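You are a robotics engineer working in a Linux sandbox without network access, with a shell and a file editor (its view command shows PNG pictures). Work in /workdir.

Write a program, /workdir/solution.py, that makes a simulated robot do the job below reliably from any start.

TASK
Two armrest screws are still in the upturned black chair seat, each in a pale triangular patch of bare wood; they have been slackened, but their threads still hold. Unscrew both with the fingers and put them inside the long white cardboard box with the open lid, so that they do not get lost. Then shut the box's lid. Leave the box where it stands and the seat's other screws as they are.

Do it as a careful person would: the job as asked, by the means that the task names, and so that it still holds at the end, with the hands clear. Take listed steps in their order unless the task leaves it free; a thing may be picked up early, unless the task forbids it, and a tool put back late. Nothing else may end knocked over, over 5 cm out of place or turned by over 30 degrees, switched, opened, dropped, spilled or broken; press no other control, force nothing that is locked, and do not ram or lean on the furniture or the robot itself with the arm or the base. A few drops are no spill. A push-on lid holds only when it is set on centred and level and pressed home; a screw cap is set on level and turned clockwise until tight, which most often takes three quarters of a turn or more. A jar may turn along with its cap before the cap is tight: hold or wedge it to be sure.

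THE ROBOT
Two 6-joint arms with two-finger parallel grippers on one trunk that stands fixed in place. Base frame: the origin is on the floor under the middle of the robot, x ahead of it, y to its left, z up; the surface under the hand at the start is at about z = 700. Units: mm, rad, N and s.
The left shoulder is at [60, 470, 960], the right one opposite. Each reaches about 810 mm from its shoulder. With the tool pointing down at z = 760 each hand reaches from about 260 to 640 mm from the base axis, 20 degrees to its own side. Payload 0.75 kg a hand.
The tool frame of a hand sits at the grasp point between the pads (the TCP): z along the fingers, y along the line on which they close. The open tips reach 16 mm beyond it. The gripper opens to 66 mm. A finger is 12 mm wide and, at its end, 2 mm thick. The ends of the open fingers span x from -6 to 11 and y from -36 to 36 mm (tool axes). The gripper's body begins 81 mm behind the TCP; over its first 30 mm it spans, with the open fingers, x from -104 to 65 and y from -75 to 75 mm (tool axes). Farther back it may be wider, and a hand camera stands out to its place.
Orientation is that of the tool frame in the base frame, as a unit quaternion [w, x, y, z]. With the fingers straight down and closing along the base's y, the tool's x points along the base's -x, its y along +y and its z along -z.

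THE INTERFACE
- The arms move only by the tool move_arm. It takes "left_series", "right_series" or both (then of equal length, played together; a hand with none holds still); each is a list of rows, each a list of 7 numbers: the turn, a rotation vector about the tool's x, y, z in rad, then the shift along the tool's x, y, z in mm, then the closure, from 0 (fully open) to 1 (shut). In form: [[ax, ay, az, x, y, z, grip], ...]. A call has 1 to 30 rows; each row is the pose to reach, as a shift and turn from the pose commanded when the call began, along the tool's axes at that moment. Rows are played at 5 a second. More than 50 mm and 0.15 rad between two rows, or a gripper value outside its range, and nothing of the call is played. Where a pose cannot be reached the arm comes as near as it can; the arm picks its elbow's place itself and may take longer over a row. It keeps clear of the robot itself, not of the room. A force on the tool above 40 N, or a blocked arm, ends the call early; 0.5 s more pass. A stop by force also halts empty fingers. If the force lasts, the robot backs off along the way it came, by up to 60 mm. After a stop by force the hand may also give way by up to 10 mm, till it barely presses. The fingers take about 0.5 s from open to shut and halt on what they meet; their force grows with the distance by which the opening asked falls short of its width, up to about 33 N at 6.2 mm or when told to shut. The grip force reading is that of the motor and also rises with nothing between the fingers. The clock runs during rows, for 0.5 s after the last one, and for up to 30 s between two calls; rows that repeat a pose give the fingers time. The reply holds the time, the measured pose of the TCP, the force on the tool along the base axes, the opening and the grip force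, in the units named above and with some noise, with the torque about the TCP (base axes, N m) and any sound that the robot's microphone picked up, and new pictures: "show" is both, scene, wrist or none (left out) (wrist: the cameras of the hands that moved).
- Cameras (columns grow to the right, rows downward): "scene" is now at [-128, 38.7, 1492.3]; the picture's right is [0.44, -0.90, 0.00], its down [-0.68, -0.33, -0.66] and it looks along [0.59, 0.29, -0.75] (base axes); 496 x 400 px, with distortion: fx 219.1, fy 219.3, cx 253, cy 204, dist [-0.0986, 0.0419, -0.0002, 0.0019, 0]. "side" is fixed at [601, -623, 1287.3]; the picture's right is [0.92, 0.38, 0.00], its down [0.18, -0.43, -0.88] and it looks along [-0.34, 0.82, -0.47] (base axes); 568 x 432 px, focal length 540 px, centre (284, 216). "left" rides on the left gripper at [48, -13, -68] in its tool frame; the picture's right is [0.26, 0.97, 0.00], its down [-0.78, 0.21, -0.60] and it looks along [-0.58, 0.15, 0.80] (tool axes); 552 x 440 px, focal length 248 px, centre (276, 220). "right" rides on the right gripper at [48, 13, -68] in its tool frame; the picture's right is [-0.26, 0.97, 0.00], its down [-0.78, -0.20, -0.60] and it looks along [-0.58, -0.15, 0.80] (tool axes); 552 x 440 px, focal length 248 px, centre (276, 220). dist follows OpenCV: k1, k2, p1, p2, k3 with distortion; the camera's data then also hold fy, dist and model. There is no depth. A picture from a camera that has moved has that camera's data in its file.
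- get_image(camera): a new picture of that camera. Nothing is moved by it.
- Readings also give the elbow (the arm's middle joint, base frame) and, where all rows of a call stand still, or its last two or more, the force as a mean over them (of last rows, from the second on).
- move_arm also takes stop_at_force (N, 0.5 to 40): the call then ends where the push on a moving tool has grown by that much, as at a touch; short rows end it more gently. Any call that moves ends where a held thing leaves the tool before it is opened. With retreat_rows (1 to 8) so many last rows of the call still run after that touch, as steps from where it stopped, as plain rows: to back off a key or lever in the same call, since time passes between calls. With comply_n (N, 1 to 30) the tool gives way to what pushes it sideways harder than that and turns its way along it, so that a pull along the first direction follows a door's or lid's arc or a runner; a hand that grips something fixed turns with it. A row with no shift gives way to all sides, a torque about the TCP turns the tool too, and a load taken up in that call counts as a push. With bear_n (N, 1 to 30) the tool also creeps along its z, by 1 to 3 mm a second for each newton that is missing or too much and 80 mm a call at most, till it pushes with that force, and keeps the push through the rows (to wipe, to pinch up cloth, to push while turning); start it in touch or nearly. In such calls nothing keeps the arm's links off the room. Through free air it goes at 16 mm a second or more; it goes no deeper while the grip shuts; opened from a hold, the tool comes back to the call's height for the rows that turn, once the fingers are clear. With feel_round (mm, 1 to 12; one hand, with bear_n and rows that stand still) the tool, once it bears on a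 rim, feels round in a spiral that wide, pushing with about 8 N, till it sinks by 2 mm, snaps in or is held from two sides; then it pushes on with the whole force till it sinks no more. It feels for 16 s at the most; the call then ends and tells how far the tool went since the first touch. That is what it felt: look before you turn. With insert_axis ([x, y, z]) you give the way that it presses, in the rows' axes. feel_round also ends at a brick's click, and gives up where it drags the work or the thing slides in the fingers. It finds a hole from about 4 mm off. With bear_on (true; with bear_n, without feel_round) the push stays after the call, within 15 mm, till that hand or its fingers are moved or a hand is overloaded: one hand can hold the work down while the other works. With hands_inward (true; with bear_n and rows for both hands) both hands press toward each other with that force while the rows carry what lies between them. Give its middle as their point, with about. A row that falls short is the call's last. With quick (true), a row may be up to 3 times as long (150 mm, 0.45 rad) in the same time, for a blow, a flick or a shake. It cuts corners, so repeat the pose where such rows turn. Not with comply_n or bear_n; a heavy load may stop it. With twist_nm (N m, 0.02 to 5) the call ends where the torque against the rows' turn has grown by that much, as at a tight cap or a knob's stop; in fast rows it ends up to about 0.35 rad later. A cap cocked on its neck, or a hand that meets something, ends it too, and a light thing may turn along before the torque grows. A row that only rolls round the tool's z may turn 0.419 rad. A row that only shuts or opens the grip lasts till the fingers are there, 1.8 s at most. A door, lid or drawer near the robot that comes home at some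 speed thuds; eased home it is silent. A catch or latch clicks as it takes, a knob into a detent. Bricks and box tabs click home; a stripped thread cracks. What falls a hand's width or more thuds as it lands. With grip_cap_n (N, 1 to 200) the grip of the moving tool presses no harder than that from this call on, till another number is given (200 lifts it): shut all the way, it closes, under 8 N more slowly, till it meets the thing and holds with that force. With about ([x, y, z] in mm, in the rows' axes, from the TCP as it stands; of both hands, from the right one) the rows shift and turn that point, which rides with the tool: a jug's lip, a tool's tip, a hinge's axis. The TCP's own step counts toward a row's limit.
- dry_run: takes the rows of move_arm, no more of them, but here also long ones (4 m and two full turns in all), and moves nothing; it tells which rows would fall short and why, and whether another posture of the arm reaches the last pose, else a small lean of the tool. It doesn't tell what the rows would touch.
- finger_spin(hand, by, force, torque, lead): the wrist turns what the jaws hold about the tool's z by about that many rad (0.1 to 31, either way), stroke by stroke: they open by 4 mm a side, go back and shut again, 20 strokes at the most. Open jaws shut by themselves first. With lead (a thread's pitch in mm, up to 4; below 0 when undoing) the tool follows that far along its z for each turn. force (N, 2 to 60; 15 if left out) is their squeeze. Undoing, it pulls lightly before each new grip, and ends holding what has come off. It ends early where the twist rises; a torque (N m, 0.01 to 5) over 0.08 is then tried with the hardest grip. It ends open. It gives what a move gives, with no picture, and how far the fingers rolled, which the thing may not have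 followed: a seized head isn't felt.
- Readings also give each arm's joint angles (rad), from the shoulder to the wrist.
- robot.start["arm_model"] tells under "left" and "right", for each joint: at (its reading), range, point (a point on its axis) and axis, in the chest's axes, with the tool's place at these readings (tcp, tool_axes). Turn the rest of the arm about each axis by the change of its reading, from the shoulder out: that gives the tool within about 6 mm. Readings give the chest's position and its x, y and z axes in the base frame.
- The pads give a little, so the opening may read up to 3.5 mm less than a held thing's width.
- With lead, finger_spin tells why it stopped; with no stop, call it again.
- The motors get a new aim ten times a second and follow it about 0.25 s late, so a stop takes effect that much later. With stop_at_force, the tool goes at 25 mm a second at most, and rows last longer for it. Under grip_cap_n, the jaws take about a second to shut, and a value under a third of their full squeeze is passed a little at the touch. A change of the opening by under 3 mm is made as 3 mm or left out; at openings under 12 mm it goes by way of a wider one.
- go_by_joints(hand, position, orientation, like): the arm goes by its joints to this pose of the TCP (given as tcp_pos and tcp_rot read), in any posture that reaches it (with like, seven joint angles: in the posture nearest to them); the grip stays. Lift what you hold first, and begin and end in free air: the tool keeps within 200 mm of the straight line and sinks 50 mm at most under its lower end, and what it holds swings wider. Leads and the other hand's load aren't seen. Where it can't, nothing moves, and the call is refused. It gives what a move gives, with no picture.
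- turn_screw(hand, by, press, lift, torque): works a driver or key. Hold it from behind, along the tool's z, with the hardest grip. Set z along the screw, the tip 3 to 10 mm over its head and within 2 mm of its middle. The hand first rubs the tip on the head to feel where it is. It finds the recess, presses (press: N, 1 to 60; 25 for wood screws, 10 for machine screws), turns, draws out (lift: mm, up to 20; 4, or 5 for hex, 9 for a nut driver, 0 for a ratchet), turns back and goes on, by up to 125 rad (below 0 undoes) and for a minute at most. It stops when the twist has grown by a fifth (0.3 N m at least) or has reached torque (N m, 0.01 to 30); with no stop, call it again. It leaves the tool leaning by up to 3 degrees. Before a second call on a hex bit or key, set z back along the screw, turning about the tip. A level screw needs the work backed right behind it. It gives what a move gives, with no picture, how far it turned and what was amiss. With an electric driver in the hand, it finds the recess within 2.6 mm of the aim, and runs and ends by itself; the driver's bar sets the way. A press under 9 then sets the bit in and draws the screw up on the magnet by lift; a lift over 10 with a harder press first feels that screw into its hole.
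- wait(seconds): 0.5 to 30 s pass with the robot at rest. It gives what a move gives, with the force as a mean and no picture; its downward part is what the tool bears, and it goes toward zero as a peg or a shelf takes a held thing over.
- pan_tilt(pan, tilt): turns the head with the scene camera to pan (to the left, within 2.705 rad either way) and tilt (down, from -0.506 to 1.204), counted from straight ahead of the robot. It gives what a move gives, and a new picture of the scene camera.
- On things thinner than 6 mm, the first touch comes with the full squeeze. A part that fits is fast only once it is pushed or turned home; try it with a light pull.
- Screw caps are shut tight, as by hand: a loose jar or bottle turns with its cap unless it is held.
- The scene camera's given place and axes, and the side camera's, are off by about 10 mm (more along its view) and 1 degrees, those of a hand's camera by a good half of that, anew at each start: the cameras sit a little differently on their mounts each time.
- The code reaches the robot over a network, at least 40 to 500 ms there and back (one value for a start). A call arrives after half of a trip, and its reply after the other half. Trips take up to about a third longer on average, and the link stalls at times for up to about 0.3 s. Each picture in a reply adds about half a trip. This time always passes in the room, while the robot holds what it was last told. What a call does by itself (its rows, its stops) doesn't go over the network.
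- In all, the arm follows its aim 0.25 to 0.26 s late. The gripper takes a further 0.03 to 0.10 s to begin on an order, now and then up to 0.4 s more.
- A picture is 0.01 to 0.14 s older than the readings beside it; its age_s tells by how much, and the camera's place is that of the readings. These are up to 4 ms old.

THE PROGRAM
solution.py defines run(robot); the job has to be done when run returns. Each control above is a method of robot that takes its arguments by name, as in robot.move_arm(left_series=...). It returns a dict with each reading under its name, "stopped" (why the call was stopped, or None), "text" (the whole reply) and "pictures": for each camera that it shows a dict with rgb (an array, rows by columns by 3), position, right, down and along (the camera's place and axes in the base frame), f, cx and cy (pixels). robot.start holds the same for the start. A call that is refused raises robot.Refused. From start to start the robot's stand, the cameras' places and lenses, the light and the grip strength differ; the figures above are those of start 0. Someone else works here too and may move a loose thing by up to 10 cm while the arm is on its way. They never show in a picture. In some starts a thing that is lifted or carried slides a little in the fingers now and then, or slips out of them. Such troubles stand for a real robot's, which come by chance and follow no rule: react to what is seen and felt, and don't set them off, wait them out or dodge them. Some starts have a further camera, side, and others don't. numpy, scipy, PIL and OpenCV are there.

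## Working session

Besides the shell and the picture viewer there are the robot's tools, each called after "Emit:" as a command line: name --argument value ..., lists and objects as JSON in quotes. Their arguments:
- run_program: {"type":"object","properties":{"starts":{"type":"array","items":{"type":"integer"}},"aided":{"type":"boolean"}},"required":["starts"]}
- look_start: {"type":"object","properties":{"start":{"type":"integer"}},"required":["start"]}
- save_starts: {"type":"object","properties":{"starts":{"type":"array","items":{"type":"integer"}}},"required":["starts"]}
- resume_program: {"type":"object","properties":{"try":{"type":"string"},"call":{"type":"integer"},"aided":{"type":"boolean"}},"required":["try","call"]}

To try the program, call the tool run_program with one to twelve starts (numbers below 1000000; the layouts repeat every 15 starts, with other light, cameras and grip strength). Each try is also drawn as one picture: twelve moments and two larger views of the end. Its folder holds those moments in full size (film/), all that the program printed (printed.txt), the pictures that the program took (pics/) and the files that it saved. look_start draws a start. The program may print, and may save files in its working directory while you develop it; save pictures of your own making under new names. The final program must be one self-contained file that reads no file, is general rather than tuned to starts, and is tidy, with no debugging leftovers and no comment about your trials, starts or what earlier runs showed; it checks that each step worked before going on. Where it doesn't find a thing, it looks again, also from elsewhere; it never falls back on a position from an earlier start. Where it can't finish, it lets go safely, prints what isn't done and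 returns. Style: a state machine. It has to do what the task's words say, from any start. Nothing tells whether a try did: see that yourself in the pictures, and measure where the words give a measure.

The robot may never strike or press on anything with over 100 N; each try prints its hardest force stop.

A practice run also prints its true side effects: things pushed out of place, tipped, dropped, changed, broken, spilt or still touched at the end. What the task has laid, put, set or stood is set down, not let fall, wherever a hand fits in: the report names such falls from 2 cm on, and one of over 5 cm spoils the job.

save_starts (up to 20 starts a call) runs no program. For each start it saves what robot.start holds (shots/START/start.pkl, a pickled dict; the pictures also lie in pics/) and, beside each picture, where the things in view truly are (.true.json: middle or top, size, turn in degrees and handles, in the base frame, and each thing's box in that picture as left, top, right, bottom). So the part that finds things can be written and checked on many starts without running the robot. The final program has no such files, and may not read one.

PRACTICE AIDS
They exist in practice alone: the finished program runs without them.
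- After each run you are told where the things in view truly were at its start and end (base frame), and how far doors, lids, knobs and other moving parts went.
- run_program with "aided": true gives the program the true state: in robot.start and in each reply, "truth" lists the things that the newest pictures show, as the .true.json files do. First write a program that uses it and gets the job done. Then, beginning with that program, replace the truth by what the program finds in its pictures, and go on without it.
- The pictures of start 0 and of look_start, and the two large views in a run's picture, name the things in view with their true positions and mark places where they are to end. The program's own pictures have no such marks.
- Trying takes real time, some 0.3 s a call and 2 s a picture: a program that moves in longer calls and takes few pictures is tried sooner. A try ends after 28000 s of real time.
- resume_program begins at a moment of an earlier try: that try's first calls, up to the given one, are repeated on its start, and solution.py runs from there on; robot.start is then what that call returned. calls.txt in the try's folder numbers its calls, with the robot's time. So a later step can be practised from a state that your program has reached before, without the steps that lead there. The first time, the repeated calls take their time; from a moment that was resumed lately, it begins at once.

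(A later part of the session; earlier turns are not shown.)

```bash
cd /workdir && ls && ls src dev && wc -l src/* && cat dev/mk.sh dev/mk2.sh && cat src/10_base.py src/20_fingers.py src/30_cross.py
```

```text
__pycache__
cams.py
dev
m.png
m_left.png
m_right.png
m_scene.png
m_side.png
pics
runs
shots
solution.py
src
start0
summ.py
dev:
common.py
cr.py
crop.py
e1.py
e10.py
e11.py
e12.py
e13.py
e2.py
e3.py
e4.py
e5.py
e6.py
e7.py
e8.py
e9.py
fingerfit.pkl
fingerfit.py
lib0.py
lib1.py
lm.py
mk.sh
mk2.sh
mont.py
mounts.pkl
o.sh
pnp0.py
spy.py
sum.py
t1.py
t2.py
t3.py
t4.py
t5.py
t6.py
t7.py
t8.py
t9.py

src:
10_base.py
20_fingers.py
30_cross.py
35_patch.py
40_box.py
60_hand.py
70_room.py
90_job.py
  113 src/10_base.py
   96 src/20_fingers.py
   44 src/30_cross.py
   50 src/35_patch.py
  176 src/40_box.py
  132 src/60_hand.py
   20 src/70_room.py
  385 src/90_job.py
 1016 total
#!/bin/bash
# mk.sh [experiment file]
cd /workdir
if [ -n "$1" ]; then cat $(ls src/*.py | grep -v src/9) $1 dev/spy.py > solution.py; else cat src/*.py dev/spy.py > solution.py; fi
python3 -m py_compile solution.py
#!/bin/bash
# mk2.sh exp.py : all of src + exp (subclass of Job) + spy
cd /workdir; cat src/*.py $1 dev/spy.py > solution.py; python3 -m py_compile solution.py
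"""Unscrew the two armrest screws by hand, lay them in the white box and shut its lid."""
import copy
import itertools
from collections import Counter, namedtuple

import cv2
import numpy as np
from scipy.ndimage import gaussian_filter, map_coordinates
from scipy.optimize import least_squares
from scipy.spatial.transform import Rotation

UP = np.array([0.0, 0.0, 1.0])
DOWN = np.diag([-1.0, 1.0, -1.0])  # fingers down, closing along the base's y
TIP = 16.0                         # fingertips beyond the TCP
FULL_OPEN = 66.0
TABLE = 700.0


def turn(vector):
    return Rotation.from_rotvec(vector).as_matrix()


def turn_of(matrix):
    return Rotation.from_matrix(matrix).as_rotvec()


def unit(vector):
    return vector / np.linalg.norm(vector, axis=-1, keepdims=True)


def wrap(angle, period=2 * np.pi):
    return (angle + period / 2) % period - period / 2


def sample(image, pixels):
    """Values of a one-channel image at pixel coordinates (pixel middles at 0.5)."""
    rows_cols = pixels.reshape(-1, 2).T[::-1] - 0.5
    return map_coordinates(image, rows_cols, order=1, mode="nearest").reshape(pixels.shape[:-1])


class Camera:
    """A picture with the place and axes (columns: right, down, along) it was taken from."""

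    def __init__(self, picture, position=None, axes=None):
        self.picture = picture
        self.rgb = np.asarray(picture["rgb"])
        self.position = np.array(picture["position"], float) if position is None else position
        self.axes = np.array([picture[k] for k in ("right", "down", "along")], float).T if axes is None else axes
        self.focal = np.array([picture["f"], picture.get("fy") or picture["f"]])
        self.centre = np.array([picture["cx"], picture["cy"]])
        self.dist = picture.get("dist")
        self.clear = np.ones(self.rgb.shape[:2], np.uint8)  # 0 where the fingers hide the room
        self.pivot = self.position                          # the point that errors of its axes turn about

    def project(self, points):
        local = (points - self.position) @ self.axes
        xy = local[..., :2] / np.maximum(local[..., 2:], 1e-3)
        if self.dist is not None:
            k1, k2, p1, p2, k3 = self.dist
            x, y = xy[..., 0], xy[..., 1]
            r2 = x * x + y * y
            radial = 1 + r2 * (k1 + r2 * (k2 + r2 * k3))
            xy = np.stack([x * radial + 2 * p1 * x * y + p2 * (r2 + 2 * x * x),
                           y * radial + 2 * p2 * x * y + p1 * (r2 + 2 * y * y)], -1)
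        return xy * self.focal + self.centre

    def rays(self, pixels):
        xy = (np.asarray(pixels, float) - self.centre) / self.focal
        if self.dist is not None:
            flat = cv2.undistortPoints(xy.reshape(-1, 1, 2), np.eye(3), np.array(self.dist, float))
            xy = flat.reshape(xy.shape)
        return unit(np.concatenate([xy, np.ones_like(xy[..., :1])], -1) @ self.axes.T)

    def on_level(self, pixels, z):
        rays = self.rays(pixels)
        return self.position + rays * ((z - self.position[2]) / np.minimum(rays[..., 2:], -1e-3))

    def sees(self, pixels, margin=2):
        size = np.array(self.rgb.shape[1::-1])
        inside = np.all((pixels > margin) & (pixels < size - margin), axis=-1)
        return inside & (sample(self.clear, pixels) > 0)

    def leaned(self, lean):
        """The same picture, with the camera turned about its pivot."""
        other, matrix = copy.copy(self), turn(lean)
        other.position, other.axes = self.pivot + matrix @ (self.position - self.pivot), matrix @ self.axes
        return other

    def grey(self, blur=0.6):
        return gaussian_filter(self.rgb.astype(np.float32).mean(2), blur)


class Plan:
    """A level square of the room, as a grid on which pictures are laid out from above."""

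    def __init__(self, middle, reach, step):
        self.middle, self.step = np.array(middle, float), step
        self.half = int(round(reach / step))
        index = np.arange(2 * self.half + 1)
        self.grid = self.point(np.stack(np.meshgrid(index, index), -1))

    def point(self, cells):
        xy = (np.asarray(cells, float) - self.half) * self.step
        return self.middle + np.concatenate([xy, np.zeros_like(xy[..., :1])], -1)

    def cell(self, points):
        return (np.asarray(points)[..., :2] - self.middle[:2]) / self.step + self.half

    def lay(self, camera, image):
        pixels = np.clip(camera.project(self.grid), -50, 5000).astype(np.float32) - 0.5
        return cv2.remap(image, pixels[..., 0], pixels[..., 1], cv2.INTER_LINEAR)


# ---------------------------------------------------------------- the hand camera's mount

# Outline of a fingertip as the hand camera sees it (tool x, distance from the pad's face, tool z).
FINGER_OUTLINES = {-1: [[13.9, 14.8, -14], [7.9, 1.8, TIP], [7.9, 0, TIP], [-2.1, 0, TIP], [-13.1, 3.0, -14]],
                   1: [[14.0, 14.1, -14], [7.8, 1.4, TIP], [7.8, 0, TIP], [-2.0, 0, TIP], [-13.3, 3.2, -14]]}


def finger_outline(width):
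    """Points on both fingers' outlines in the tool frame, the way each runs there, and its side."""
    points, ways, sides = [], [], []
    for side, outline in FINGER_OUTLINES.items():
        corners = np.array(outline)
        corners[:, 1] = side * (corners[:, 1] + width / 2)
        for k, count, first, last in ((0, 14, 0.0, 0.94), (2, 5, 0.2, 0.8), (3, 14, 0.06, 1.0)):
            way = corners[k + 1] - corners[k]
            points += [corners[k] + t * way for t in np.linspace(first, last, count)]
            ways += [unit(way)] * count
            sides += [side] * count
    return np.array(points), np.array(ways), np.array(sides)


def clear_of_fingers(camera, width):
    """Mask of what the fingers and a screw between them leave free, for a camera placed in the tool frame."""
    mask = np.ones(camera.rgb.shape[:2], np.uint8)
    for side, outline in FINGER_OUTLINES.items():
        corners = np.array(outline)
        corners[:, 1] = side * (corners[:, 1] + width / 2)
        pixels = camera.project(corners)
        pixels[0], pixels[4] = pixels[1] + 9 * (pixels[0] - pixels[1]), pixels[3] + 9 * (pixels[4] - pixels[3])
        cv2.fillPoly(mask, [pixels.round().astype(np.int32)], 0)
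    if width < 16:
        for z, radius in ((7, 26), (16, 20), (26, 16)):
            cv2.circle(mask, camera.project(np.array([0.0, 0.0, z])).astype(int), radius, 0, -1)
    return cv2.erode(mask, np.ones((9, 9), np.uint8))


def edge_normals(camera, points, ways):
    """Pixels of points on straight edges, and the edges' normals in the picture."""
    pixels = camera.project(points)
    along = unit(camera.project(points + 0.5 * ways) - pixels)
    return pixels, np.stack([along[..., 1], -along[..., 0]], -1)


def snap_to_edge(grey, pixels, normals, reach, signed=True):
    """The strongest step (to brighter, if signed) along each normal, and its strength."""
    steps = np.arange(-reach - 2, reach + 2.01, 0.25)
    values = sample(grey, pixels[:, None] + steps[None, :, None] * normals[:, None])
    rise = values[:, 8:] - values[:, :-8]
    rise = rise if signed else abs(rise)
    best = rise[:, 4:-4].argmax(1) + 4
    near = np.take_along_axis(rise, best[:, None] + np.arange(-4, 5), 1)
    weight = np.clip(near - 0.4 * near[:, 4:5], 0, None) + 1e-6
    offset = steps[4:-4][best] + (weight * np.arange(-4, 5) * 0.25).sum(1) / weight.sum(1)
    return pixels + offset[:, None] * normals, near[:, 4]


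def fit_mount(shots, position, axes):
    """The camera's true place and axes in the tool frame, from (picture, opening) pairs that
    show the dark fingers before something bright. None if the fingers aren't made out."""
    shifts = np.stack(np.meshgrid(*[np.arange(-27, 27.1, 1.5)] * 3), -1).reshape(-1, 3)
    score, data = 0, []
    for picture, width in shots:
        camera = Camera(picture, position, axes)
        grey = camera.grey()
        points, ways, sides = finger_outline(width)
        near = points[:, 2] > 4
        outward = (edge_normals(camera, points, ways)[1] * -sides[:, None])[near]
        pixels = camera.project(points[near][None] - shifts[:, None])
        score = score + (sample(grey, pixels + 4 * outward) - sample(grey, pixels - 4 * outward)).sum(1)
        data.append((picture, grey, points, ways, sides))

    def placed(picture, x):
        return Camera(picture, position + x[:3], turn(x[3:]) @ axes)

    x = np.r_[shifts[score.argmax()], 0, 0, 0]
    for reach in (9, 5, 3, 2):
        seen = []
        for picture, grey, points, ways, sides in data:
            pixels, normals = edge_normals(placed(picture, x), points, ways)
            edges, strength = snap_to_edge(grey, pixels, normals * -sides[:, None], reach)
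            good = strength > 20
            seen.append((picture, points[good], ways[good], edges[good]))

        def misfit(x):
            parts = []
            for picture, points, ways, edges in seen:
                pixels, normals = edge_normals(placed(picture, x), points, ways)
                parts.append(((edges - pixels) * normals).sum(1) / 0.3)
            return np.concatenate(parts + [x[:3] / 20, x[3:] / 0.008])

        fit = least_squares(misfit, x, loss="soft_l1", x_scale=[1, 1, 1, 0.01, 0.01, 0.01])
        x = fit.x
    agreeing = (abs(fit.fun[:-6]) < 2).sum() / sum(len(d[2]) for d in data)
    return (position + x[:3], turn(x[3:]) @ axes) if agreeing > 0.55 else None


def find_cross(camera, near, reach):
    """The dark cross of a screw head within reach of a point, looked for on that point's level.
    Returns its pixel, its angle (of period 90 degrees) and its contrast."""
    plan = Plan(near, reach + 5, 0.25)
    image = np.log(plan.lay(camera, camera.grey(0.3)) + 12)
    image = cv2.GaussianBlur(image, (0, 0), 1.0)
    rim = int(5 / plan.step)
    size = image.shape[0] - 2 * rim

    def shifted(radius, angle):
        x, y = rim + np.array([np.cos(angle), np.sin(angle)]) * radius / plan.step
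        return cv2.warpAffine(image, np.array([[1, 0, x], [0, 1, y]]), (size, size),
                              flags=cv2.INTER_LINEAR | cv2.WARP_INVERSE_MAP)

    angles = np.arange(12) * np.pi / 24
    strict, smooth = [], []
    for angle in angles:
        quarters = angle + np.arange(4) * np.pi / 2
        arms = np.array([(shifted(1.0, a) + shifted(1.9, a)) / 2 for a in quarters])
        gaps = np.array([(shifted(2.4, a + np.pi / 4) + shifted(3.3, a + np.pi / 4)) / 2 for a in quarters])
        beside = np.minimum(gaps, np.roll(gaps, 1, 0))
        strict.append(np.minimum((beside - arms).min(0), gaps.min(0) - shifted(0, 0)))
        smooth.append(gaps.mean(0) - arms.mean(0))
    score = np.array(strict) + 0.3 * np.minimum(smooth, 2 * np.array(strict))
    k, row, col = np.unravel_index(score.argmax(), score.shape)
    rows, cols = slice(max(row - 3, 0), row + 4), slice(max(col - 3, 0), col + 4)
    local = np.array(smooth)[:, rows, cols]
    weight = np.clip(local - 0.85 * local.max(), 0, None) + 1e-9
    index = np.mgrid[rows.start:rows.start + local.shape[1], cols.start:cols.start + local.shape[2]]
    row_col = (index * weight.sum(0)).sum((1, 2)) / weight.sum()
    angle = np.angle((weight.sum((1, 2)) * np.exp(4j * angles)).sum()) / 4
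    return camera.project(plan.point(row_col[::-1] + rim)), angle, float(strict[k][row, col])




def locate(sightings, guess):
    """The point that (camera, pixel) sightings meet in, and the lean that the cameras have in common."""
    def misfit(x):
        errors = [camera.leaned([x[3], x[4], 0]).project(x[:3]) - pixel for camera, pixel in sightings]
        return np.r_[np.ravel(errors), x[3:] / 0.03]

    fit = least_squares(misfit, np.r_[guess, 0, 0], loss="soft_l1", f_scale=2, x_scale=[1, 1, 1, 0.01, 0.01])
    return fit.x[:3], np.r_[fit.x[3:], 0], abs(fit.fun[:-2]).max()
```

```bash
cd /workdir && cat src/35_patch.py src/40_box.py src/60_hand.py
```

```text
# ---------------------------------------------------------------- seeing the seat's bare patches

Patch = namedtuple("Patch", "place area strength")


def tan_map(camera, plan):
    """How much small spots on the plan stand out as bare wood from a dark ground."""
    colours = plan.lay(camera, camera.rgb.astype(np.float32))
    size = int(48 / plan.step) | 1
    disc = cv2.getStructuringElement(cv2.MORPH_ELLIPSE, (size, size))
    smooth = cv2.GaussianBlur(colours, (0, 0), 3 / plan.step)
    ground = cv2.blur(cv2.morphologyEx(smooth, cv2.MORPH_OPEN, disc), (size // 4 | 1,) * 2) + 8
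    relative = (colours + 8) / ground
    return np.clip(relative[..., 0] - relative[..., 2], 0, None) * (plan.lay(camera, camera.clear) > 0)


def find_patches(camera, plan):
    """The islands of bare wood in the dark cloth."""
    tan = tan_map(camera, plan)
    smooth = cv2.GaussianBlur(tan, (0, 0), 7 / plan.step)
    grey = cv2.GaussianBlur(plan.lay(camera, camera.grey()), (0, 0), 3 / plan.step)
    peaks = (smooth >= cv2.dilate(smooth, np.ones((int(30 / plan.step) | 1,) * 2))) & (smooth > 0.1)
    angles = np.arange(24) * np.pi / 12
    ring = np.stack([np.cos(angles), np.sin(angles)], -1) * 29 / plan.step
    patches = []
    for row, col in np.argwhere(peaks):
        cell = np.array([col, row], float)
        around = sample(grey, cell + 0.5 + ring)
        if np.sort(sample(smooth, cell + 0.5 + ring))[-2] > 0.4 * smooth[row, col] \
                or np.sort(around)[-4] > 1.5 * np.median(around) + 8 or not camera.sees(camera.project(plan.point(cell))):
            continue
        near = np.linalg.norm(plan.grid - plan.point(cell), axis=-1) < 21
        weight = np.clip(tan[near] / np.quantile(tan[near], 0.98), 0, 1)
        weight[weight < 0.3] = 0
        patches.append(Patch(weight @ plan.grid[near] / weight.sum(), weight.sum() * plan.step ** 2, smooth[row, col]))
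    return patches


def patch_level(cameras, head):
    """The height at which the pictures agree on the outline of the patch round a screw."""
    warmth = [(camera.rgb[..., 0].astype(np.float32) - camera.rgb[..., 2]) for camera in cameras]
    levels, misfits = head[2] - np.arange(0, 32, 0.5), []
    for level in levels:
        plan = Plan(np.r_[head[:2], level], 20, 0.8)
        laid = np.array([plan.lay(camera, image) for camera, image in zip(cameras, warmth)])
        laid = (laid - laid.mean((1, 2), keepdims=True)) / (laid.std((1, 2), keepdims=True) + 1e-3)
        misfits.append(laid.std(0).mean())
    return levels[np.argmin(misfits)]


# ---------------------------------------------------------------- seeing the box

class Box:
    """The box by the middle of its rim, its heading and its lid's angle.
    In its own axes x runs along it and y toward the hinge."""
    LENGTH, WIDTH, HEIGHT, LID, FLOOR = 250.0, 115.0, 84.0, 118.0, 4.0
    SHUT, OPEN = 0.0, np.radians(150)  # the two angles at which the lid rests

    def __init__(self, values):
        self.values = np.array(values, float)
        self.middle, self.heading, self.angle = self.values[:3], self.values[3], self.values[4]
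        self.axes = turn(UP * self.heading)
        self.floor = self.middle[2] - self.HEIGHT + self.FLOOR

    def place(self, local):
        return self.middle + np.asarray(local, float) @ self.axes.T

    def local(self, points):
        return (points - self.middle) @ self.axes

    def on_lid(self, along, radius, angle):
        return self.place([along, self.WIDTH / 2 - radius * np.cos(angle), radius * np.sin(angle)])

    def faces(self):
        """Corners of the rim, the foot and the lid."""
        rim = self.place(np.array([[1, 1, 0], [1, -1, 0], [-1, -1, 0], [-1, 1, 0]]) * [self.LENGTH, self.WIDTH, 0] / 2)
        lid = [self.on_lid(end * self.LENGTH / 2, radius, self.angle)
               for end, radius in ((1, 0), (1, self.LID), (-1, self.LID), (-1, 0))]
        return rim, rim - UP * self.HEIGHT, np.array(lid)

    def top(self):
        return self.faces()[2][:, 2].max()

    def holds(self, points, margin=0.0):
        return np.all(abs(self.local(points)[..., :2]) < np.array([self.LENGTH, self.WIDTH]) / 2 - margin, axis=-1)


def box_mask(camera, box, shrink=1):
    """The box as the camera would see it: 2 on its opening and its lid, 1 on its outer walls."""
    rim, foot, lid = (np.clip(camera.project(face) / shrink - 0.5, -3000, 3000) for face in box.faces())
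    mask = np.zeros(camera.clear[::shrink, ::shrink].shape, np.uint8)
    for corners, value in ((np.vstack([rim, foot]), 1), (rim, 2), (lid, 2)):
        cv2.fillConvexPoly(mask, cv2.convexHull((corners * 8).astype(np.int32)), value, shift=3)
    return mask


def whiteness(camera, region):
    """From 0 (wood and darker things) to 1 (the white of the card), within a region of the picture."""
    blue = gaussian_filter(camera.rgb[..., 2].astype(np.float32), 0.8)
    white = np.sort(blue[region])[-min(300, region.sum())]
    return np.clip((blue / max(white, 60) - 0.45) / 0.15, 0, 1) * region


def match_box(camera, near, reach, headings, angles):
    """The box whose faces best cover a white thing within reach of a point, and how well (0 to 1)."""
    shrink = 2
    rows, cols = np.indices(camera.clear.shape) + 0.5
    level = camera.on_level(np.stack([cols, rows], -1), near[2])
    region = (np.linalg.norm(level - near, axis=-1) < reach) & (camera.clear > 0)
    if not region.any():
        return None, 0.0
    white, seen, level = (a[::shrink, ::shrink] for a in (whiteness(camera, region), camera.clear > 0, level))
    _, labels, stats, _ = cv2.connectedComponentsWithStats((white > 0.5).astype(np.uint8))
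    best = (0.0, None)
    for label in 1 + np.argsort(-stats[1:, cv2.CC_STAT_AREA])[:3]:
        if stats[label, cv2.CC_STAT_AREA] < 150:
            continue
        middle = np.median(level[labels == label], axis=0)
        mine = white * (np.linalg.norm(level - middle, axis=-1) < 1.1 * Box.LENGTH)

        def overlap(values):
            mask = box_mask(camera, Box(values), shrink)
            face = (mask == 2) & seen
            return mine[face].sum() / (face.sum() + mine[mask == 0].sum() + 1)

        def centred(values):
            face = (box_mask(camera, Box(values), shrink) == 2) & seen
            return values + np.r_[middle - np.median(level[face], axis=0), 0, 0] if face.any() else values

        starts = [centred(np.r_[middle, heading, angle]) for heading in headings for angle in angles]
        for values in sorted(starts, key=overlap)[-6:]:
            best = max(best, climb(overlap, values, np.array([24, 24, 0, 0.15, 0])), key=lambda result: result[0])
    return (Box(best[1]), best[0]) if best[0] > 0 else (None, 0.0)


def climb(score, values, steps):
    """Pattern search for the highest score."""
    best = score(values)
    for share in (1, 1 / 2, 1 / 4, 1 / 8, 1 / 16):
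        moves = [sign * share * move for move in np.diag(steps)[steps > 0] for sign in (1, -1)]
        for _ in range(8):
            value, move = max(((score(values + move), move) for move in moves), key=lambda trial: trial[0])
            if value <= best:
                break
            best, values = value, values + move
    return best, values


def box_edges(box):
    """Points along the edges of the rim and the lid, and the way each edge runs."""
    rim, _, lid = box.faces()
    ends = [(face[k], face[(k + 1) % 4]) for face in (rim, lid) for k in range(4)]
    shares = np.linspace(0.04, 0.96, 20)[:, None]
    return (np.concatenate([a + shares * (b - a) for a, b in ends]),
            np.concatenate([np.tile(unit(b - a), (len(shares), 1)) for a, b in ends]))


def fit_box(camera, box):
    """Fits the outline of the box's white faces to the picture's edges. Since the box stands level, this also
    tells how the camera leans. Returns the box and that lean, or None if the outline does not agree."""
    blue = gaussian_filter(camera.rgb[..., 2].astype(np.float32), 0.6)
    x = np.r_[box.values, 0, 0]
    expected = np.r_[x[:2], TABLE + Box.HEIGHT, x[3:]]
    spread = np.array([80, 80, 3, 0.2, 0.003, 0.03, 0.03])
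    for reach in (20, 14, 8, 4, 2.5):
        view = camera.leaned([x[5], x[6], 0])
        pixels, normals = edge_normals(view, *box_edges(Box(x[:5])))
        shape = (box_mask(view, Box(x[:5])) == 2).astype(np.float32)
        inward = sample(shape, pixels + 2.5 * normals) - sample(shape, pixels - 2.5 * normals)
        outline = np.flatnonzero((abs(inward) > 0.7) & view.sees(pixels, 5))
        if len(outline) < 20:
            return None
        edges, strength = snap_to_edge(blue, pixels[outline], (normals * np.sign(inward)[:, None])[outline], reach)
        good = (strength > 12) & view.sees(edges)
        used, edges = outline[good], edges[good]

        def misfit(x):
            points, ways = box_edges(Box(x[:5]))
            pixels, normals = edge_normals(camera.leaned([x[5], x[6], 0]), points[used], ways[used])
            return np.r_[((edges - pixels) * normals).sum(1) / 1.5, (x - expected) / spread]

        fit = least_squares(misfit, x, loss="soft_l1", x_scale=spread / 10)
        x = fit.x
    agreeing = abs(fit.fun[:-7]) < 1.2
    slopes = fit.jac[np.r_[agreeing, [True] * 7]]
    doubt = np.sqrt(np.diag(np.linalg.inv(slopes.T @ slopes)))
    if agreeing.sum() < 0.85 * len(outline) or doubt[:2].max() > 6 or abs(x[2] - expected[2]) > 12 \
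            or np.hypot(*x[5:]) > 0.13:
        return None
    return Box(np.r_[x[:4], box.angle]), np.r_[x[5:], 0]


def see_box(camera, known, angles):
    """The box in a hand camera's picture, where it was last seen or else nearby, and the camera's lean."""
    def guesses():
        yield from (Box(np.r_[known.values[:4], angle]) for angle in angles)
        for angle in angles:
            yield match_box(camera, known.middle, 400, known.heading + np.array([-0.25, 0, 0.25]), [angle])[0]

    for guess in filter(None, guesses()):
        fit = fit_box(camera, guess)
        if fit and box_overlap(camera.leaned(fit[1]), fit[0]) > 0.8:
            return fit
    return None


def box_overlap(camera, box):
    """How well the box covers the white in its neighbourhood, from 0 to 1."""
    mask = box_mask(camera, box)
    region = (cv2.dilate(mask, np.ones((61, 61), np.uint8)) > 0) & (camera.clear > 0)
    white, face = whiteness(camera, region), (mask == 2) & region
    return white[face].sum() / (face.sum() + white[mask == 0].sum() + 1)


def spots_in_box(camera, box):
    """Places of the small dark things on the box's floor."""
    plan = Plan(np.r_[box.middle[:2], box.floor + 8], Box.LENGTH / 2 + 15, 0.8)
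    grey = plan.lay(camera, camera.grey(0.5)) + 10
    darker = 1 - grey / cv2.medianBlur(np.minimum(grey, 255).astype(np.uint8), 37)
    through_rim = camera.on_level(camera.project(plan.grid), box.middle[2])
    visible = box.holds(plan.grid, -3) & box.holds(through_rim, 1) & (plan.lay(camera, camera.clear) > 0)
    strength = cv2.GaussianBlur(np.clip(darker - 0.15, 0, None) * visible, (0, 0), 3.5 / plan.step)
    peaks = (strength >= cv2.dilate(strength, np.ones((23, 23)))) & (strength > 0.01)
    return [(plan.point(cell[::-1]), strength[tuple(cell)]) for cell in np.argwhere(peaks)]


# ---------------------------------------------------------------- moving a hand

class Trouble(Exception):
    """A step did not work out."""


class Hand:
    """One arm. Poses are in the frame of its readings; aim is the pose last commanded."""
    WRIST = 200.0                          # from the TCP back to the wrist
    EASY_STRETCH, FULL_STRETCH = 578, 595  # from the shoulder to the wrist

    def __init__(self, robot, side):
        self.robot, self.side, self.reply = robot, side, robot.start
        self.shoulder = np.array([60.0, 470.0 if side == "left" else -470.0, 960.0])
        self.aim, self.aim_axes = self.position, self.axes
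        self.closure = 0.0
        self.lean = np.zeros(3)  # turn from the tool's axes as read to its true ones
        camera = Camera(robot.start["pictures"][side])
        self.mount = (self.axes.T @ (camera.position - self.position), self.axes.T @ camera.axes)

    def reading(self, name):
        return self.reply[f"{self.side}_{name}"]

    @property
    def position(self):
        return np.array(self.reading("tcp_pos"), float)

    @property
    def axes(self):
        w, x, y, z = self.reading("tcp_rot")
        return Rotation.from_quat([x, y, z, w]).as_matrix()

    @property
    def width(self):
        return self.reading("grip_width")

    @property
    def wrist(self):
        return self.reading("joint angles")[-1]

    def holds(self):
        return self.closure == 1 and self.width > 2.5

    def stretch(self, position, axes):
        return np.linalg.norm(position - self.WRIST * axes[..., 2] - self.shoulder, axis=-1)

    def axes_for(self, position, true_axes):
        """Axes to command so that the tool truly has these, swung outward as far as the reach asks for."""
        axes = turn(-self.lean) @ true_axes
        outward = np.cross(unit((position - self.shoulder) * [1, 1, 0]), UP)
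        swings = turn(np.arange(0, 0.7, 0.01)[:, None] * outward) @ axes
        return swings[np.argmin(np.maximum(self.stretch(position, swings), self.EASY_STRETCH))]

    def send(self, rows, **options):
        """Plays rows of (turn, shift) from the aim."""
        series = [[*map(float, w), *map(float, d), self.closure] for w, d in rows]
        self.reply = self.robot.move_arm(**{f"{self.side}_series": series}, **options)
        w, d = rows[-1]
        self.aim, self.aim_axes = self.aim + self.aim_axes @ d, self.aim_axes @ turn(w)
        astray = np.linalg.norm(self.aim - self.position) > 35 or np.linalg.norm(turn_of(self.aim_axes.T @ self.axes)) > 0.25
        if self.reply["stopped"] or astray:
            self.aim, self.aim_axes = self.position, self.axes
            raise Trouble(self.reply["stopped"] or "the hand fell short of its aim")

    def play(self, poses, **options):
        if self.stretch(*poses[-1]) > max(self.FULL_STRETCH, self.stretch(self.aim, self.aim_axes) + 10):
            raise Trouble("out of reach")
        for k in range(0, len(poses), 30):
            self.send([(turn_of(self.aim_axes.T @ axes), self.aim_axes.T @ (position - self.aim))
                       for position, axes in poses[k:k + 30]], **options)

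    def move(self, position=None, axes=None, step=25.0, rest=1, **options):
        """A straight move, step mm to a row."""
        shift = np.zeros(3) if position is None else position - self.aim
        twist = np.zeros(3) if axes is None else turn_of(self.aim_axes.T @ axes)
        count = int(max(1, np.ceil(np.linalg.norm(shift) / step), np.ceil(np.linalg.norm(twist) / 0.12)))
        shares = list(np.arange(1, count + 1) / count) + [1.0] * rest
        self.play([(self.aim + t * shift, self.aim_axes @ turn(t * twist)) for t in shares], **options)

    def go(self, position, true_axes=None, **options):
        """A straight move to a pose whose axes are meant truly; they stay as they are if none are given."""
        true_axes = turn(self.lean) @ self.aim_axes if true_axes is None else true_axes
        self.move(position, self.axes_for(position, true_axes), **options)

    def wind_for(self, position, axes):
        """Rolls the wrist ahead of a move that would otherwise turn it the wrong way round."""
        reach, closing = position - self.shoulder, axes[:, 1]
        wrist = wrap(np.arctan2(-closing[0], closing[1]) - np.arctan2(reach[1], reach[0]))
        if abs(self.wrist - wrist) > 1.3:
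            self.roll(self.wrist - wrist)

    def travel(self, position, true_axes, height):
        """Up to a safe height, across, and down."""
        height = max(height, position[2])
        if np.linalg.norm((position - self.aim)[:2]) > 25 or true_axes[:, 1] @ self.aim_axes[:, 1] < 0.5:
            if self.aim[2] < height - 3:
                self.go(np.r_[self.aim[:2], height], rest=0)
            self.wind_for(position, true_axes)
            self.go(np.r_[position[:2], height], true_axes)
        self.go(position, true_axes, step=20, rest=2)

    def settle(self, within=1.0, tries=4):
        """Overcomes the joints' friction by briefly aiming as far past the aim as the hand is short."""
        goal, goal_axes = self.aim, self.aim_axes
        for attempt in range(tries):
            short = np.clip(goal - self.position, -9, 9)
            if np.linalg.norm(short) < within:
                break
            lean = turn(np.clip(turn_of(goal_axes @ self.axes.T), -0.03, 0.03))
            lasting = 0.5 * short if attempt else 0.0
            self.play([(goal + short, lean @ goal_axes)] * 3 + [(goal + lasting, goal_axes)])
            self.aim = goal

    def roll(self, angle, rate=0.3):
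        """Turns about the fingers' axis alone, clockwise as seen from the wrist, rate rad to a row."""
        count = int(max(1, np.ceil(abs(angle) / rate)))
        shares = list(np.arange(1, count + 1) / count) + [1.0]
        self.send([(np.array([0, 0, t * angle]), np.zeros(3)) for t in shares])

    def open_to(self, width, rows=3, **options):
        self.closure = float(np.clip(1 - width / FULL_OPEN, 0, 1))
        self.move(rest=rows - 1, **options)

    def look(self):
        """A picture from the hand at rest, placed by the readings, the camera's mount and the lean."""
        self.move(rest=0, show="wrist")
        picture = self.reply["pictures"][self.side]
        camera = Camera(picture, self.position + self.axes @ self.mount[0], self.axes @ self.mount[1])
        camera.pivot, camera.clear = self.position, clear_of_fingers(Camera(picture, *self.mount), self.width)
        return camera.leaned(self.lean)
```

```bash
cd /workdir && cat src/70_room.py src/90_job.py
```

```text
# ---------------------------------------------------------------- room for the hand in the box

def hand_outline(width):
    """Points on the outside of the fingers, the camera and the gripper's body, in the tool frame."""
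    fingers = [[x * reach, side * (width / 2 + thickness), z]
               for z, reach, thickness in ((TIP, 8, 2), (-14, 14, 15), (-35, 18, 21), (-55, 22, 26), (-75, 25, 31))
               for x in (-1, 1) for side in (-1, 1)]
    rail = [[x, y, -81] for x in (-40, 40) for y in (-75, 75)]
    ends = [[x, y, -81] for x in (-104, 65) for y in (-30, 30)]
    return np.array(fingers + rail + ends + [[58, -13, -56]], float)


def clearance(box, position, axes, width):
    """How far the hand stays from the box's walls, its rim and its open lid."""
    x, y, z = box.local(position + hand_outline(width) @ axes.T).T
    from_walls = np.minimum(Box.LENGTH / 2 - abs(x), Box.WIDTH / 2 - abs(y))
    from_lid = (Box.WIDTH / 2 - y) * np.sin(box.angle) - z * np.cos(box.angle)
    return np.maximum(from_walls, np.minimum(z, from_lid)).min()


# ---------------------------------------------------------------- the job

SCREWS = 2
SCREW_LENGTH = 20.0
SEAT = TABLE + 55     # about where the top of a seat lies, until it is measured
GRIP_ABOVE = 5.0      # the TCP over the top of a gripped head
GRIP_FORCE = 25.0
WORK_OPENING = 26.0
WOUND = 2.65          # the wrist's travel to either side
PARKED = np.array([250.0, -350.0, 1070.0])
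WORK_AREA = np.array([450.0, 120.0, 0.0])


class Job:
    """A state machine: each state does one step, checks it and returns the state that comes next."""

    def __init__(self, robot):
        self.robot = robot
        self.hand, self.other = Hand(robot, "left"), Hand(robot, "right")
        self.home = self.hand.position
        self.visits = Counter()
        self.box, self.calibrated = None, False
        self.patches, self.patch, self.seat = [], None, SEAT
        self.head, self.free_pull = None, None
        self.carrying, self.placed, self.lid_shut = False, [], False

    def run(self):
        limits = {self.make_room: 3, self.survey: 6, self.calibrate: 4, self.find_patch: 16, self.measure_screw: 12,
                  self.grip_screw: 14, self.carry: 10, self.shut_lid: 4, self.check_lid: 6, self.recover: 12}
        state = self.make_room
        while state:
            self.visits[state] += 1
            if self.visits[state] > limits.get(state, 40):
                print(f"Giving up at the step '{state.__name__}'.")
                state = self.give_up
            try:
                say('STATE', state.__name__)
                state = state()
            except (Trouble, self.robot.Refused) as trouble:
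                print(f"{state.__name__}: {trouble}")
                say('TROUBLE', trouble)
                state = None if state in (self.give_up, self.withdraw) else self.recover
        if len(self.placed) < SCREWS:
            print(f"Not done: {SCREWS - len(self.placed)} of the {SCREWS} armrest screws still to go into the box.")
        if not self.lid_shut:
            print("Not done: the lid is not shut.")

    def next_step(self):
        if self.box is None:
            return self.survey
        if not self.calibrated:
            return self.calibrate
        if self.carrying:
            return self.carry
        return self.find_patch if len(self.placed) < SCREWS else self.check_lid

    def safe_height(self):
        return max(self.box.top(), self.seat + 20) + 55 if self.box else TABLE + 260

    def travel(self, position, axes):
        self.hand.travel(position, axes, self.safe_height())

    # -- getting an overview

    def make_room(self):
        self.other.go(PARKED, DOWN)
        return self.survey

    def survey(self):
        """The head camera finds the box and the bare patches of the seat."""
        if self.calibrated or self.visits[self.survey] > 1:
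            self.travel(self.home + [0, 90 * (self.visits[self.survey] % 2), 0], DOWN)
        pan, tilt = self.robot.start["head pan, tilt"]
        for view in ((pan, tilt), (0.3, 0.95), (-0.3, 0.9), (0.9, 0.9)):
            camera = Camera(self.robot.pan_tilt(pan=view[0], tilt=view[1])["pictures"]["scene"])
            box, overlap = match_box(camera, WORK_AREA + UP * (TABLE + Box.HEIGHT), 560,
                                     np.arange(-12, 12) * np.pi / 12, [Box.OPEN])
            patches = find_patches(camera, Plan(WORK_AREA + UP * self.seat, 460, 2.5))
            patches.sort(key=lambda patch: (patch.strength < 0.21, np.linalg.norm(patch.place - self.hand.shoulder)))
            say('survey', box and box.values, overlap, patches[:5])
            if overlap > 0.7 and (patches or self.carrying or len(self.placed) == SCREWS):
                self.box, self.patches = box, [patch.place for patch in patches[:6]]
                return self.next_step()
        return self.survey

    def near_end(self):
        """Which way along the box lies the end that faces the robot."""
        return -np.sign(self.box.axes[0, 0]) or 1.0

    def over_box(self):
        """Tool axes for work in the box: fingers down, closing across it, the camera toward its near end."""
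        camera_side = self.near_end() * self.box.axes[:, 0]
        return np.stack([camera_side, np.cross(-UP, camera_side), -UP], -1)

    def go_to_viewpoint(self, along, across, height):
        self.travel(self.box.place([self.near_end() * along, across, height]), self.over_box())

    def view_box(self, angles=None, height=125):
        """Looks at the box anew, from other places if need be. Returns the picture that showed it."""
        for along, across, higher in ((78, 45, 0), (78, 70, 50), (60, 110, 100), (20, 110, 60)):
            self.go_to_viewpoint(along, across, height + higher)
            camera = self.hand.look()
            seen = see_box(camera, self.box, angles or [self.box.angle])
            say('box', seen and (seen[0].values[:3], np.degrees(seen[0].values[3:]), np.degrees(self.hand.lean + seen[1])))
            keep('box', camera)
            if seen:
                self.box, self.hand.lean = seen[0], self.hand.lean + seen[1]
                return camera.leaned(seen[1])
        self.box = None
        raise Trouble("the box is not where it was")

    def calibrate(self):
        """Finds how the hand camera sits, from the fingers' outlines before the white of the box."""
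        self.hand.open_to(40)
        for along, across, height in ((70, 45, 150), (60, 25, 130), (60, 70, 130)):
            self.go_to_viewpoint(along, across, height)
            camera = self.hand.look()
            mount = fit_mount([(camera.picture, self.hand.width)], *self.hand.mount)
            say('mount', mount and mount[0])
            if mount:
                self.hand.mount, self.calibrated = mount, True
                self.view_box()
                return self.next_step()
        return self.survey

    # -- taking a screw out

    def find_patch(self):
        """Hovers over the next likely place and looks for a large bare patch near it."""
        if not self.patches:
            return self.survey
        place = np.r_[self.patches.pop(0)[:2], self.seat]
        self.hand.open_to(40)
        for shift in ([0, 0, 150], [-40, 40, 230]):
            self.travel(place + shift, DOWN)
            camera = self.hand.look()
            keep('patch', camera)
            seen = [patch.place for patch in find_patches(camera, Plan(place, 170, 1.2))
                    if patch.area > 150 and patch.strength > 0.22]
            seen.sort(key=lambda other: np.linalg.norm(other - place))
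            say('patches', seen)
            if seen:
                self.patch = seen[0]
                untried = [old for old in self.patches if min(np.linalg.norm((old - new)[:2]) for new in seen) > 50]
                self.patches = seen[1:] + untried
                return self.measure_screw
        return self.find_patch

    def sight_cross(self, near, reach):
        camera = self.hand.look()
        pixel, _, contrast = find_cross(camera, near, reach)
        say('cross', camera.on_level(pixel, near[2]), contrast)
        return (camera, pixel) if contrast > 0.17 and camera.sees(pixel) else None

    def measure_screw(self):
        """Looks at the patch from three sides while winding the wrist back for the first stroke."""
        hand, head = self.hand, self.patch + UP * 16
        hand.open_to(WORK_OPENING + 8)
        hand.go(head + UP * 60, DOWN, step=15)
        hand.settle(3, 1)
        step, sightings = (hand.wrist + WOUND) / 2, []
        for k in range(3):
            if k:
                hand.roll(step)
            sightings.append(self.sight_cross(head, 18))
            if k == 1 and not any(sightings):
                return self.find_patch
        sightings = [sighting for sighting in sightings if sighting]
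        if len(sightings) < 2:
            self.patches.append(self.patch)
            return self.find_patch
        head, _, misfit = locate(sightings, head)
        level = patch_level([camera for camera, _ in sightings], head)
        say('head', head, misfit, level)
        if misfit > 4 or not 8 < head[2] - level < SCREW_LENGTH + 4:
            self.patches.append(self.patch)
            return self.find_patch
        hand.open_to(WORK_OPENING)
        hand.go(head + UP * 24, step=10)
        hand.settle(2, 2)
        sighting = self.sight_cross(head, 10)
        if sighting is None:
            return self.find_again
        self.head, lean, misfit = locate(sightings + [sighting], head)
        say('misfit', misfit)
        if misfit > 6:
            return self.find_again
        self.seat, hand.lean = level, hand.lean + lean
        say('head', self.head, np.degrees(hand.lean))
        hand.move(hand.aim + UP * 14, step=3, rest=3)
        self.free_pull = -hand.reading("force")[2]
        say('free pull', self.free_pull)
        return self.grip_screw

    def find_again(self):
        self.patches.insert(0, self.patch)
        return self.find_patch

    def grip_screw(self):
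        """Comes down round the head by sight, and shuts the fingers on it."""
        hand = self.hand
        height = max(GRIP_ABOVE, self.seat + TIP + 3 - self.head[2])
        spin = turn(hand.lean) @ hand.aim_axes[:, 0]
        upright = turn(UP * np.arctan2(-spin[1], -spin[0])) @ DOWN
        for above, within in ((22, 3.0), (height, 1.1)):
            for _ in range(4):
                hand.go(self.head + UP * above, upright, step=5)
                hand.settle(within * 0.9)
                sighting = self.sight_cross(self.head, 9)
                if sighting is None:
                    return self.find_again
                self.head = sighting[0].on_level(sighting[1], self.head[2])
                miss = np.linalg.norm((self.head - hand.position)[:2])
                if miss < within:
                    break
        if miss > 2.5:
            return self.grip_screw
        hand.open_to(0, rows=5, grip_cap_n=GRIP_FORCE)
        say('gripped', hand.width, miss)
        if not 8 < hand.width < 15:
            raise Trouble("the fingers missed the head")
        return self.turn_screw

    def pull(self, rise):
        """Pulls lightly on the head. True once the hand has risen that much, False if the thread holds."""
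        hand = self.hand
        start, first = hand.position[2], hand.aim[2]
        while hand.aim[2] - first < 22:
            hand.move(hand.aim + UP * (2 if hand.aim[2] - hand.position[2] > 4 else 4), step=2, rest=3)
            say('pull', hand.aim[2] - first, hand.position[2] - start, hand.reading('force'))
            if hand.position[2] - start > rise:
                return True
            if -hand.reading("force")[2] > self.free_pull + 6:
                break
        return False

    def turn_screw(self):
        """One anticlockwise stroke, as long as the wrist allows, with a light pull that eases the last thread out."""
        hand = self.hand
        hand.roll(-0.12, rate=0.04)
        self.pull(3.2)
        hand.roll(-0.4, rate=0.1)
        hand.roll(hand.wrist - WOUND)
        if not hand.holds():
            raise Trouble("the head slid out of the fingers")
        return self.try_screw

    def try_screw(self):
        """Lifts the screw out if the thread has let go. If not, the fingers take a new grip."""
        hand = self.hand
        if self.pull(3.2):
            self.carrying = True
            hand.move(hand.aim + UP * 24, step=6)
            hand.wind_for(self.box.middle, self.over_box())
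            return self.carry
        hand.move(hand.position, step=4)
        hand.settle(1.5, 1)
        hand.open_to(WORK_OPENING)
        hand.move(hand.aim + UP * 22, step=8)
        hand.roll(hand.wrist + WOUND)
        self.head = self.head + UP
        return self.grip_screw

    # -- putting it into the box

    def check_grip(self):
        if not self.hand.holds():
            raise Trouble("the screw has slipped out")

    def carry(self):
        self.check_grip()
        self.view_box()
        self.check_grip()
        return self.set_down

    def place_in_box(self):
        """A pose with the screw's foot just over the floor, the hand clear of the card and of the other screw."""
        hand, box, options = self.hand, self.box, []
        lowest = GRIP_ABOVE + SCREW_LENGTH + 4 + Box.FLOOR - Box.HEIGHT
        for along, across in itertools.product(range(-10, 101, 10), range(-16, 13, 4)):
            place = box.place([self.near_end() * along, across, lowest])
            apart = min([np.linalg.norm((place - other)[:2]) for other in self.placed] + [26])
            for higher, flip in itertools.product((0, 4, 8, 16, 24), (0, np.pi)):
                position = place + UP * higher
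                axes = hand.axes_for(position, turn(UP * flip) @ self.over_box())
                room = clearance(box, position, turn(hand.lean) @ axes, 20)
                if room > 4 and hand.stretch(position, axes) < Hand.FULL_STRETCH:
                    cost = 0.05 * higher ** 2 + 0.3 * higher + 0.3 * flip + 0.02 * abs(along - 60) - min(room, 16) - apart
                    options.append((cost, position, axes, room, flip))
        if not options:
            raise Trouble("no place in the box can be reached")
        say('spot', [(o[0], box.local(o[1]), o[3:]) for o in [min(options, key=lambda option: option[0])]])
        return min(options, key=lambda option: option[0])[1:3]

    def set_down(self):
        hand = self.hand
        position, axes = self.place_in_box()
        above = np.r_[position[:2], self.box.middle[2] + 45]
        hand.wind_for(position, axes)
        hand.move(np.r_[position[:2], above[2] + 30], axes, step=15, rest=0)
        hand.move(above, step=10)
        hand.settle(3, 2)
        self.check_grip()
        hand.move(position + UP * 15, step=10)
        hand.settle(3, 1)
        hand.move(position, step=4)
        hand.settle(2.5, 2)
        self.check_grip()
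        hand.open_to(20)
        self.carrying = False
        hand.move(above, step=12)
        hand.open_to(40)
        camera = self.view_box()
        say('spots', spots_in_box(camera, self.box), position)
        self.placed.append(position)
        return self.find_patch if len(self.placed) < SCREWS else self.shut_lid

    # -- the lid

    def shut_lid(self):
        """The fingertips come in behind the lid and sweep it round its hinge."""
        hand, box = self.hand, self.box
        back = box.axes[:, 1]
        fingers, camera_side = -back * np.sin(0.6) - UP * np.cos(0.6), -back * np.cos(0.6) + UP * np.sin(0.6)
        true_axes = np.stack([camera_side, np.cross(fingers, camera_side), fingers], -1)

        def pose(radius, angle):
            position = box.on_lid(self.near_end() * 15, radius, angle) - TIP * fingers
            return position, hand.axes_for(position, true_axes)

        first = min(box.angle + 0.4, 3.0)
        behind = pose(Box.LID, first)[0]
        self.travel(behind - 90 * fingers, true_axes)
        hand.settle(4, 1)
        hand.go(behind, step=10)
        angles = np.arange(first, 0.55, -0.09)
        hand.play([pose(max(95, Box.LID - 8 * k), angle) for k, angle in enumerate(angles)])
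        hand.go(hand.aim - 60 * fingers, step=15)
        return self.check_lid

    def check_lid(self):
        keep('lid', self.view_box(angles=[Box.SHUT, Box.OPEN], height=150))
        self.lid_shut = self.box.angle == Box.SHUT
        return self.withdraw if self.lid_shut else self.shut_lid

    # -- the end, and when things go wrong

    def back_off(self):
        hand = self.hand
        if hand.aim[2] < self.safe_height():
            hand.go(hand.aim - 50 * hand.aim_axes[:, 2], step=10)

    def recover(self):
        hand = self.hand
        hand.move(rest=2)
        if self.carrying and not hand.holds():
            keep('slip', hand.look())
            return self.give_up
        if not self.carrying and hand.closure == 1:
            hand.open_to(WORK_OPENING)
            self.patches.insert(0, self.patch)
        self.back_off()
        return self.next_step()

    def give_up(self):
        """A screw in the fingers is laid on the seat beside its hole."""
        hand = self.hand
        if self.carrying and hand.holds():
            self.travel(np.r_[self.head[:2] + [30, 0], self.seat + GRIP_ABOVE + SCREW_LENGTH + 2], DOWN)
            hand.settle(2, 2)
        if hand.closure == 1:
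            hand.open_to(WORK_OPENING)
        self.carrying = False
        self.back_off()
        return self.withdraw

    def withdraw(self):
        self.travel(self.home, DOWN)
        return None


def run(robot):
    Job(robot).run()
```

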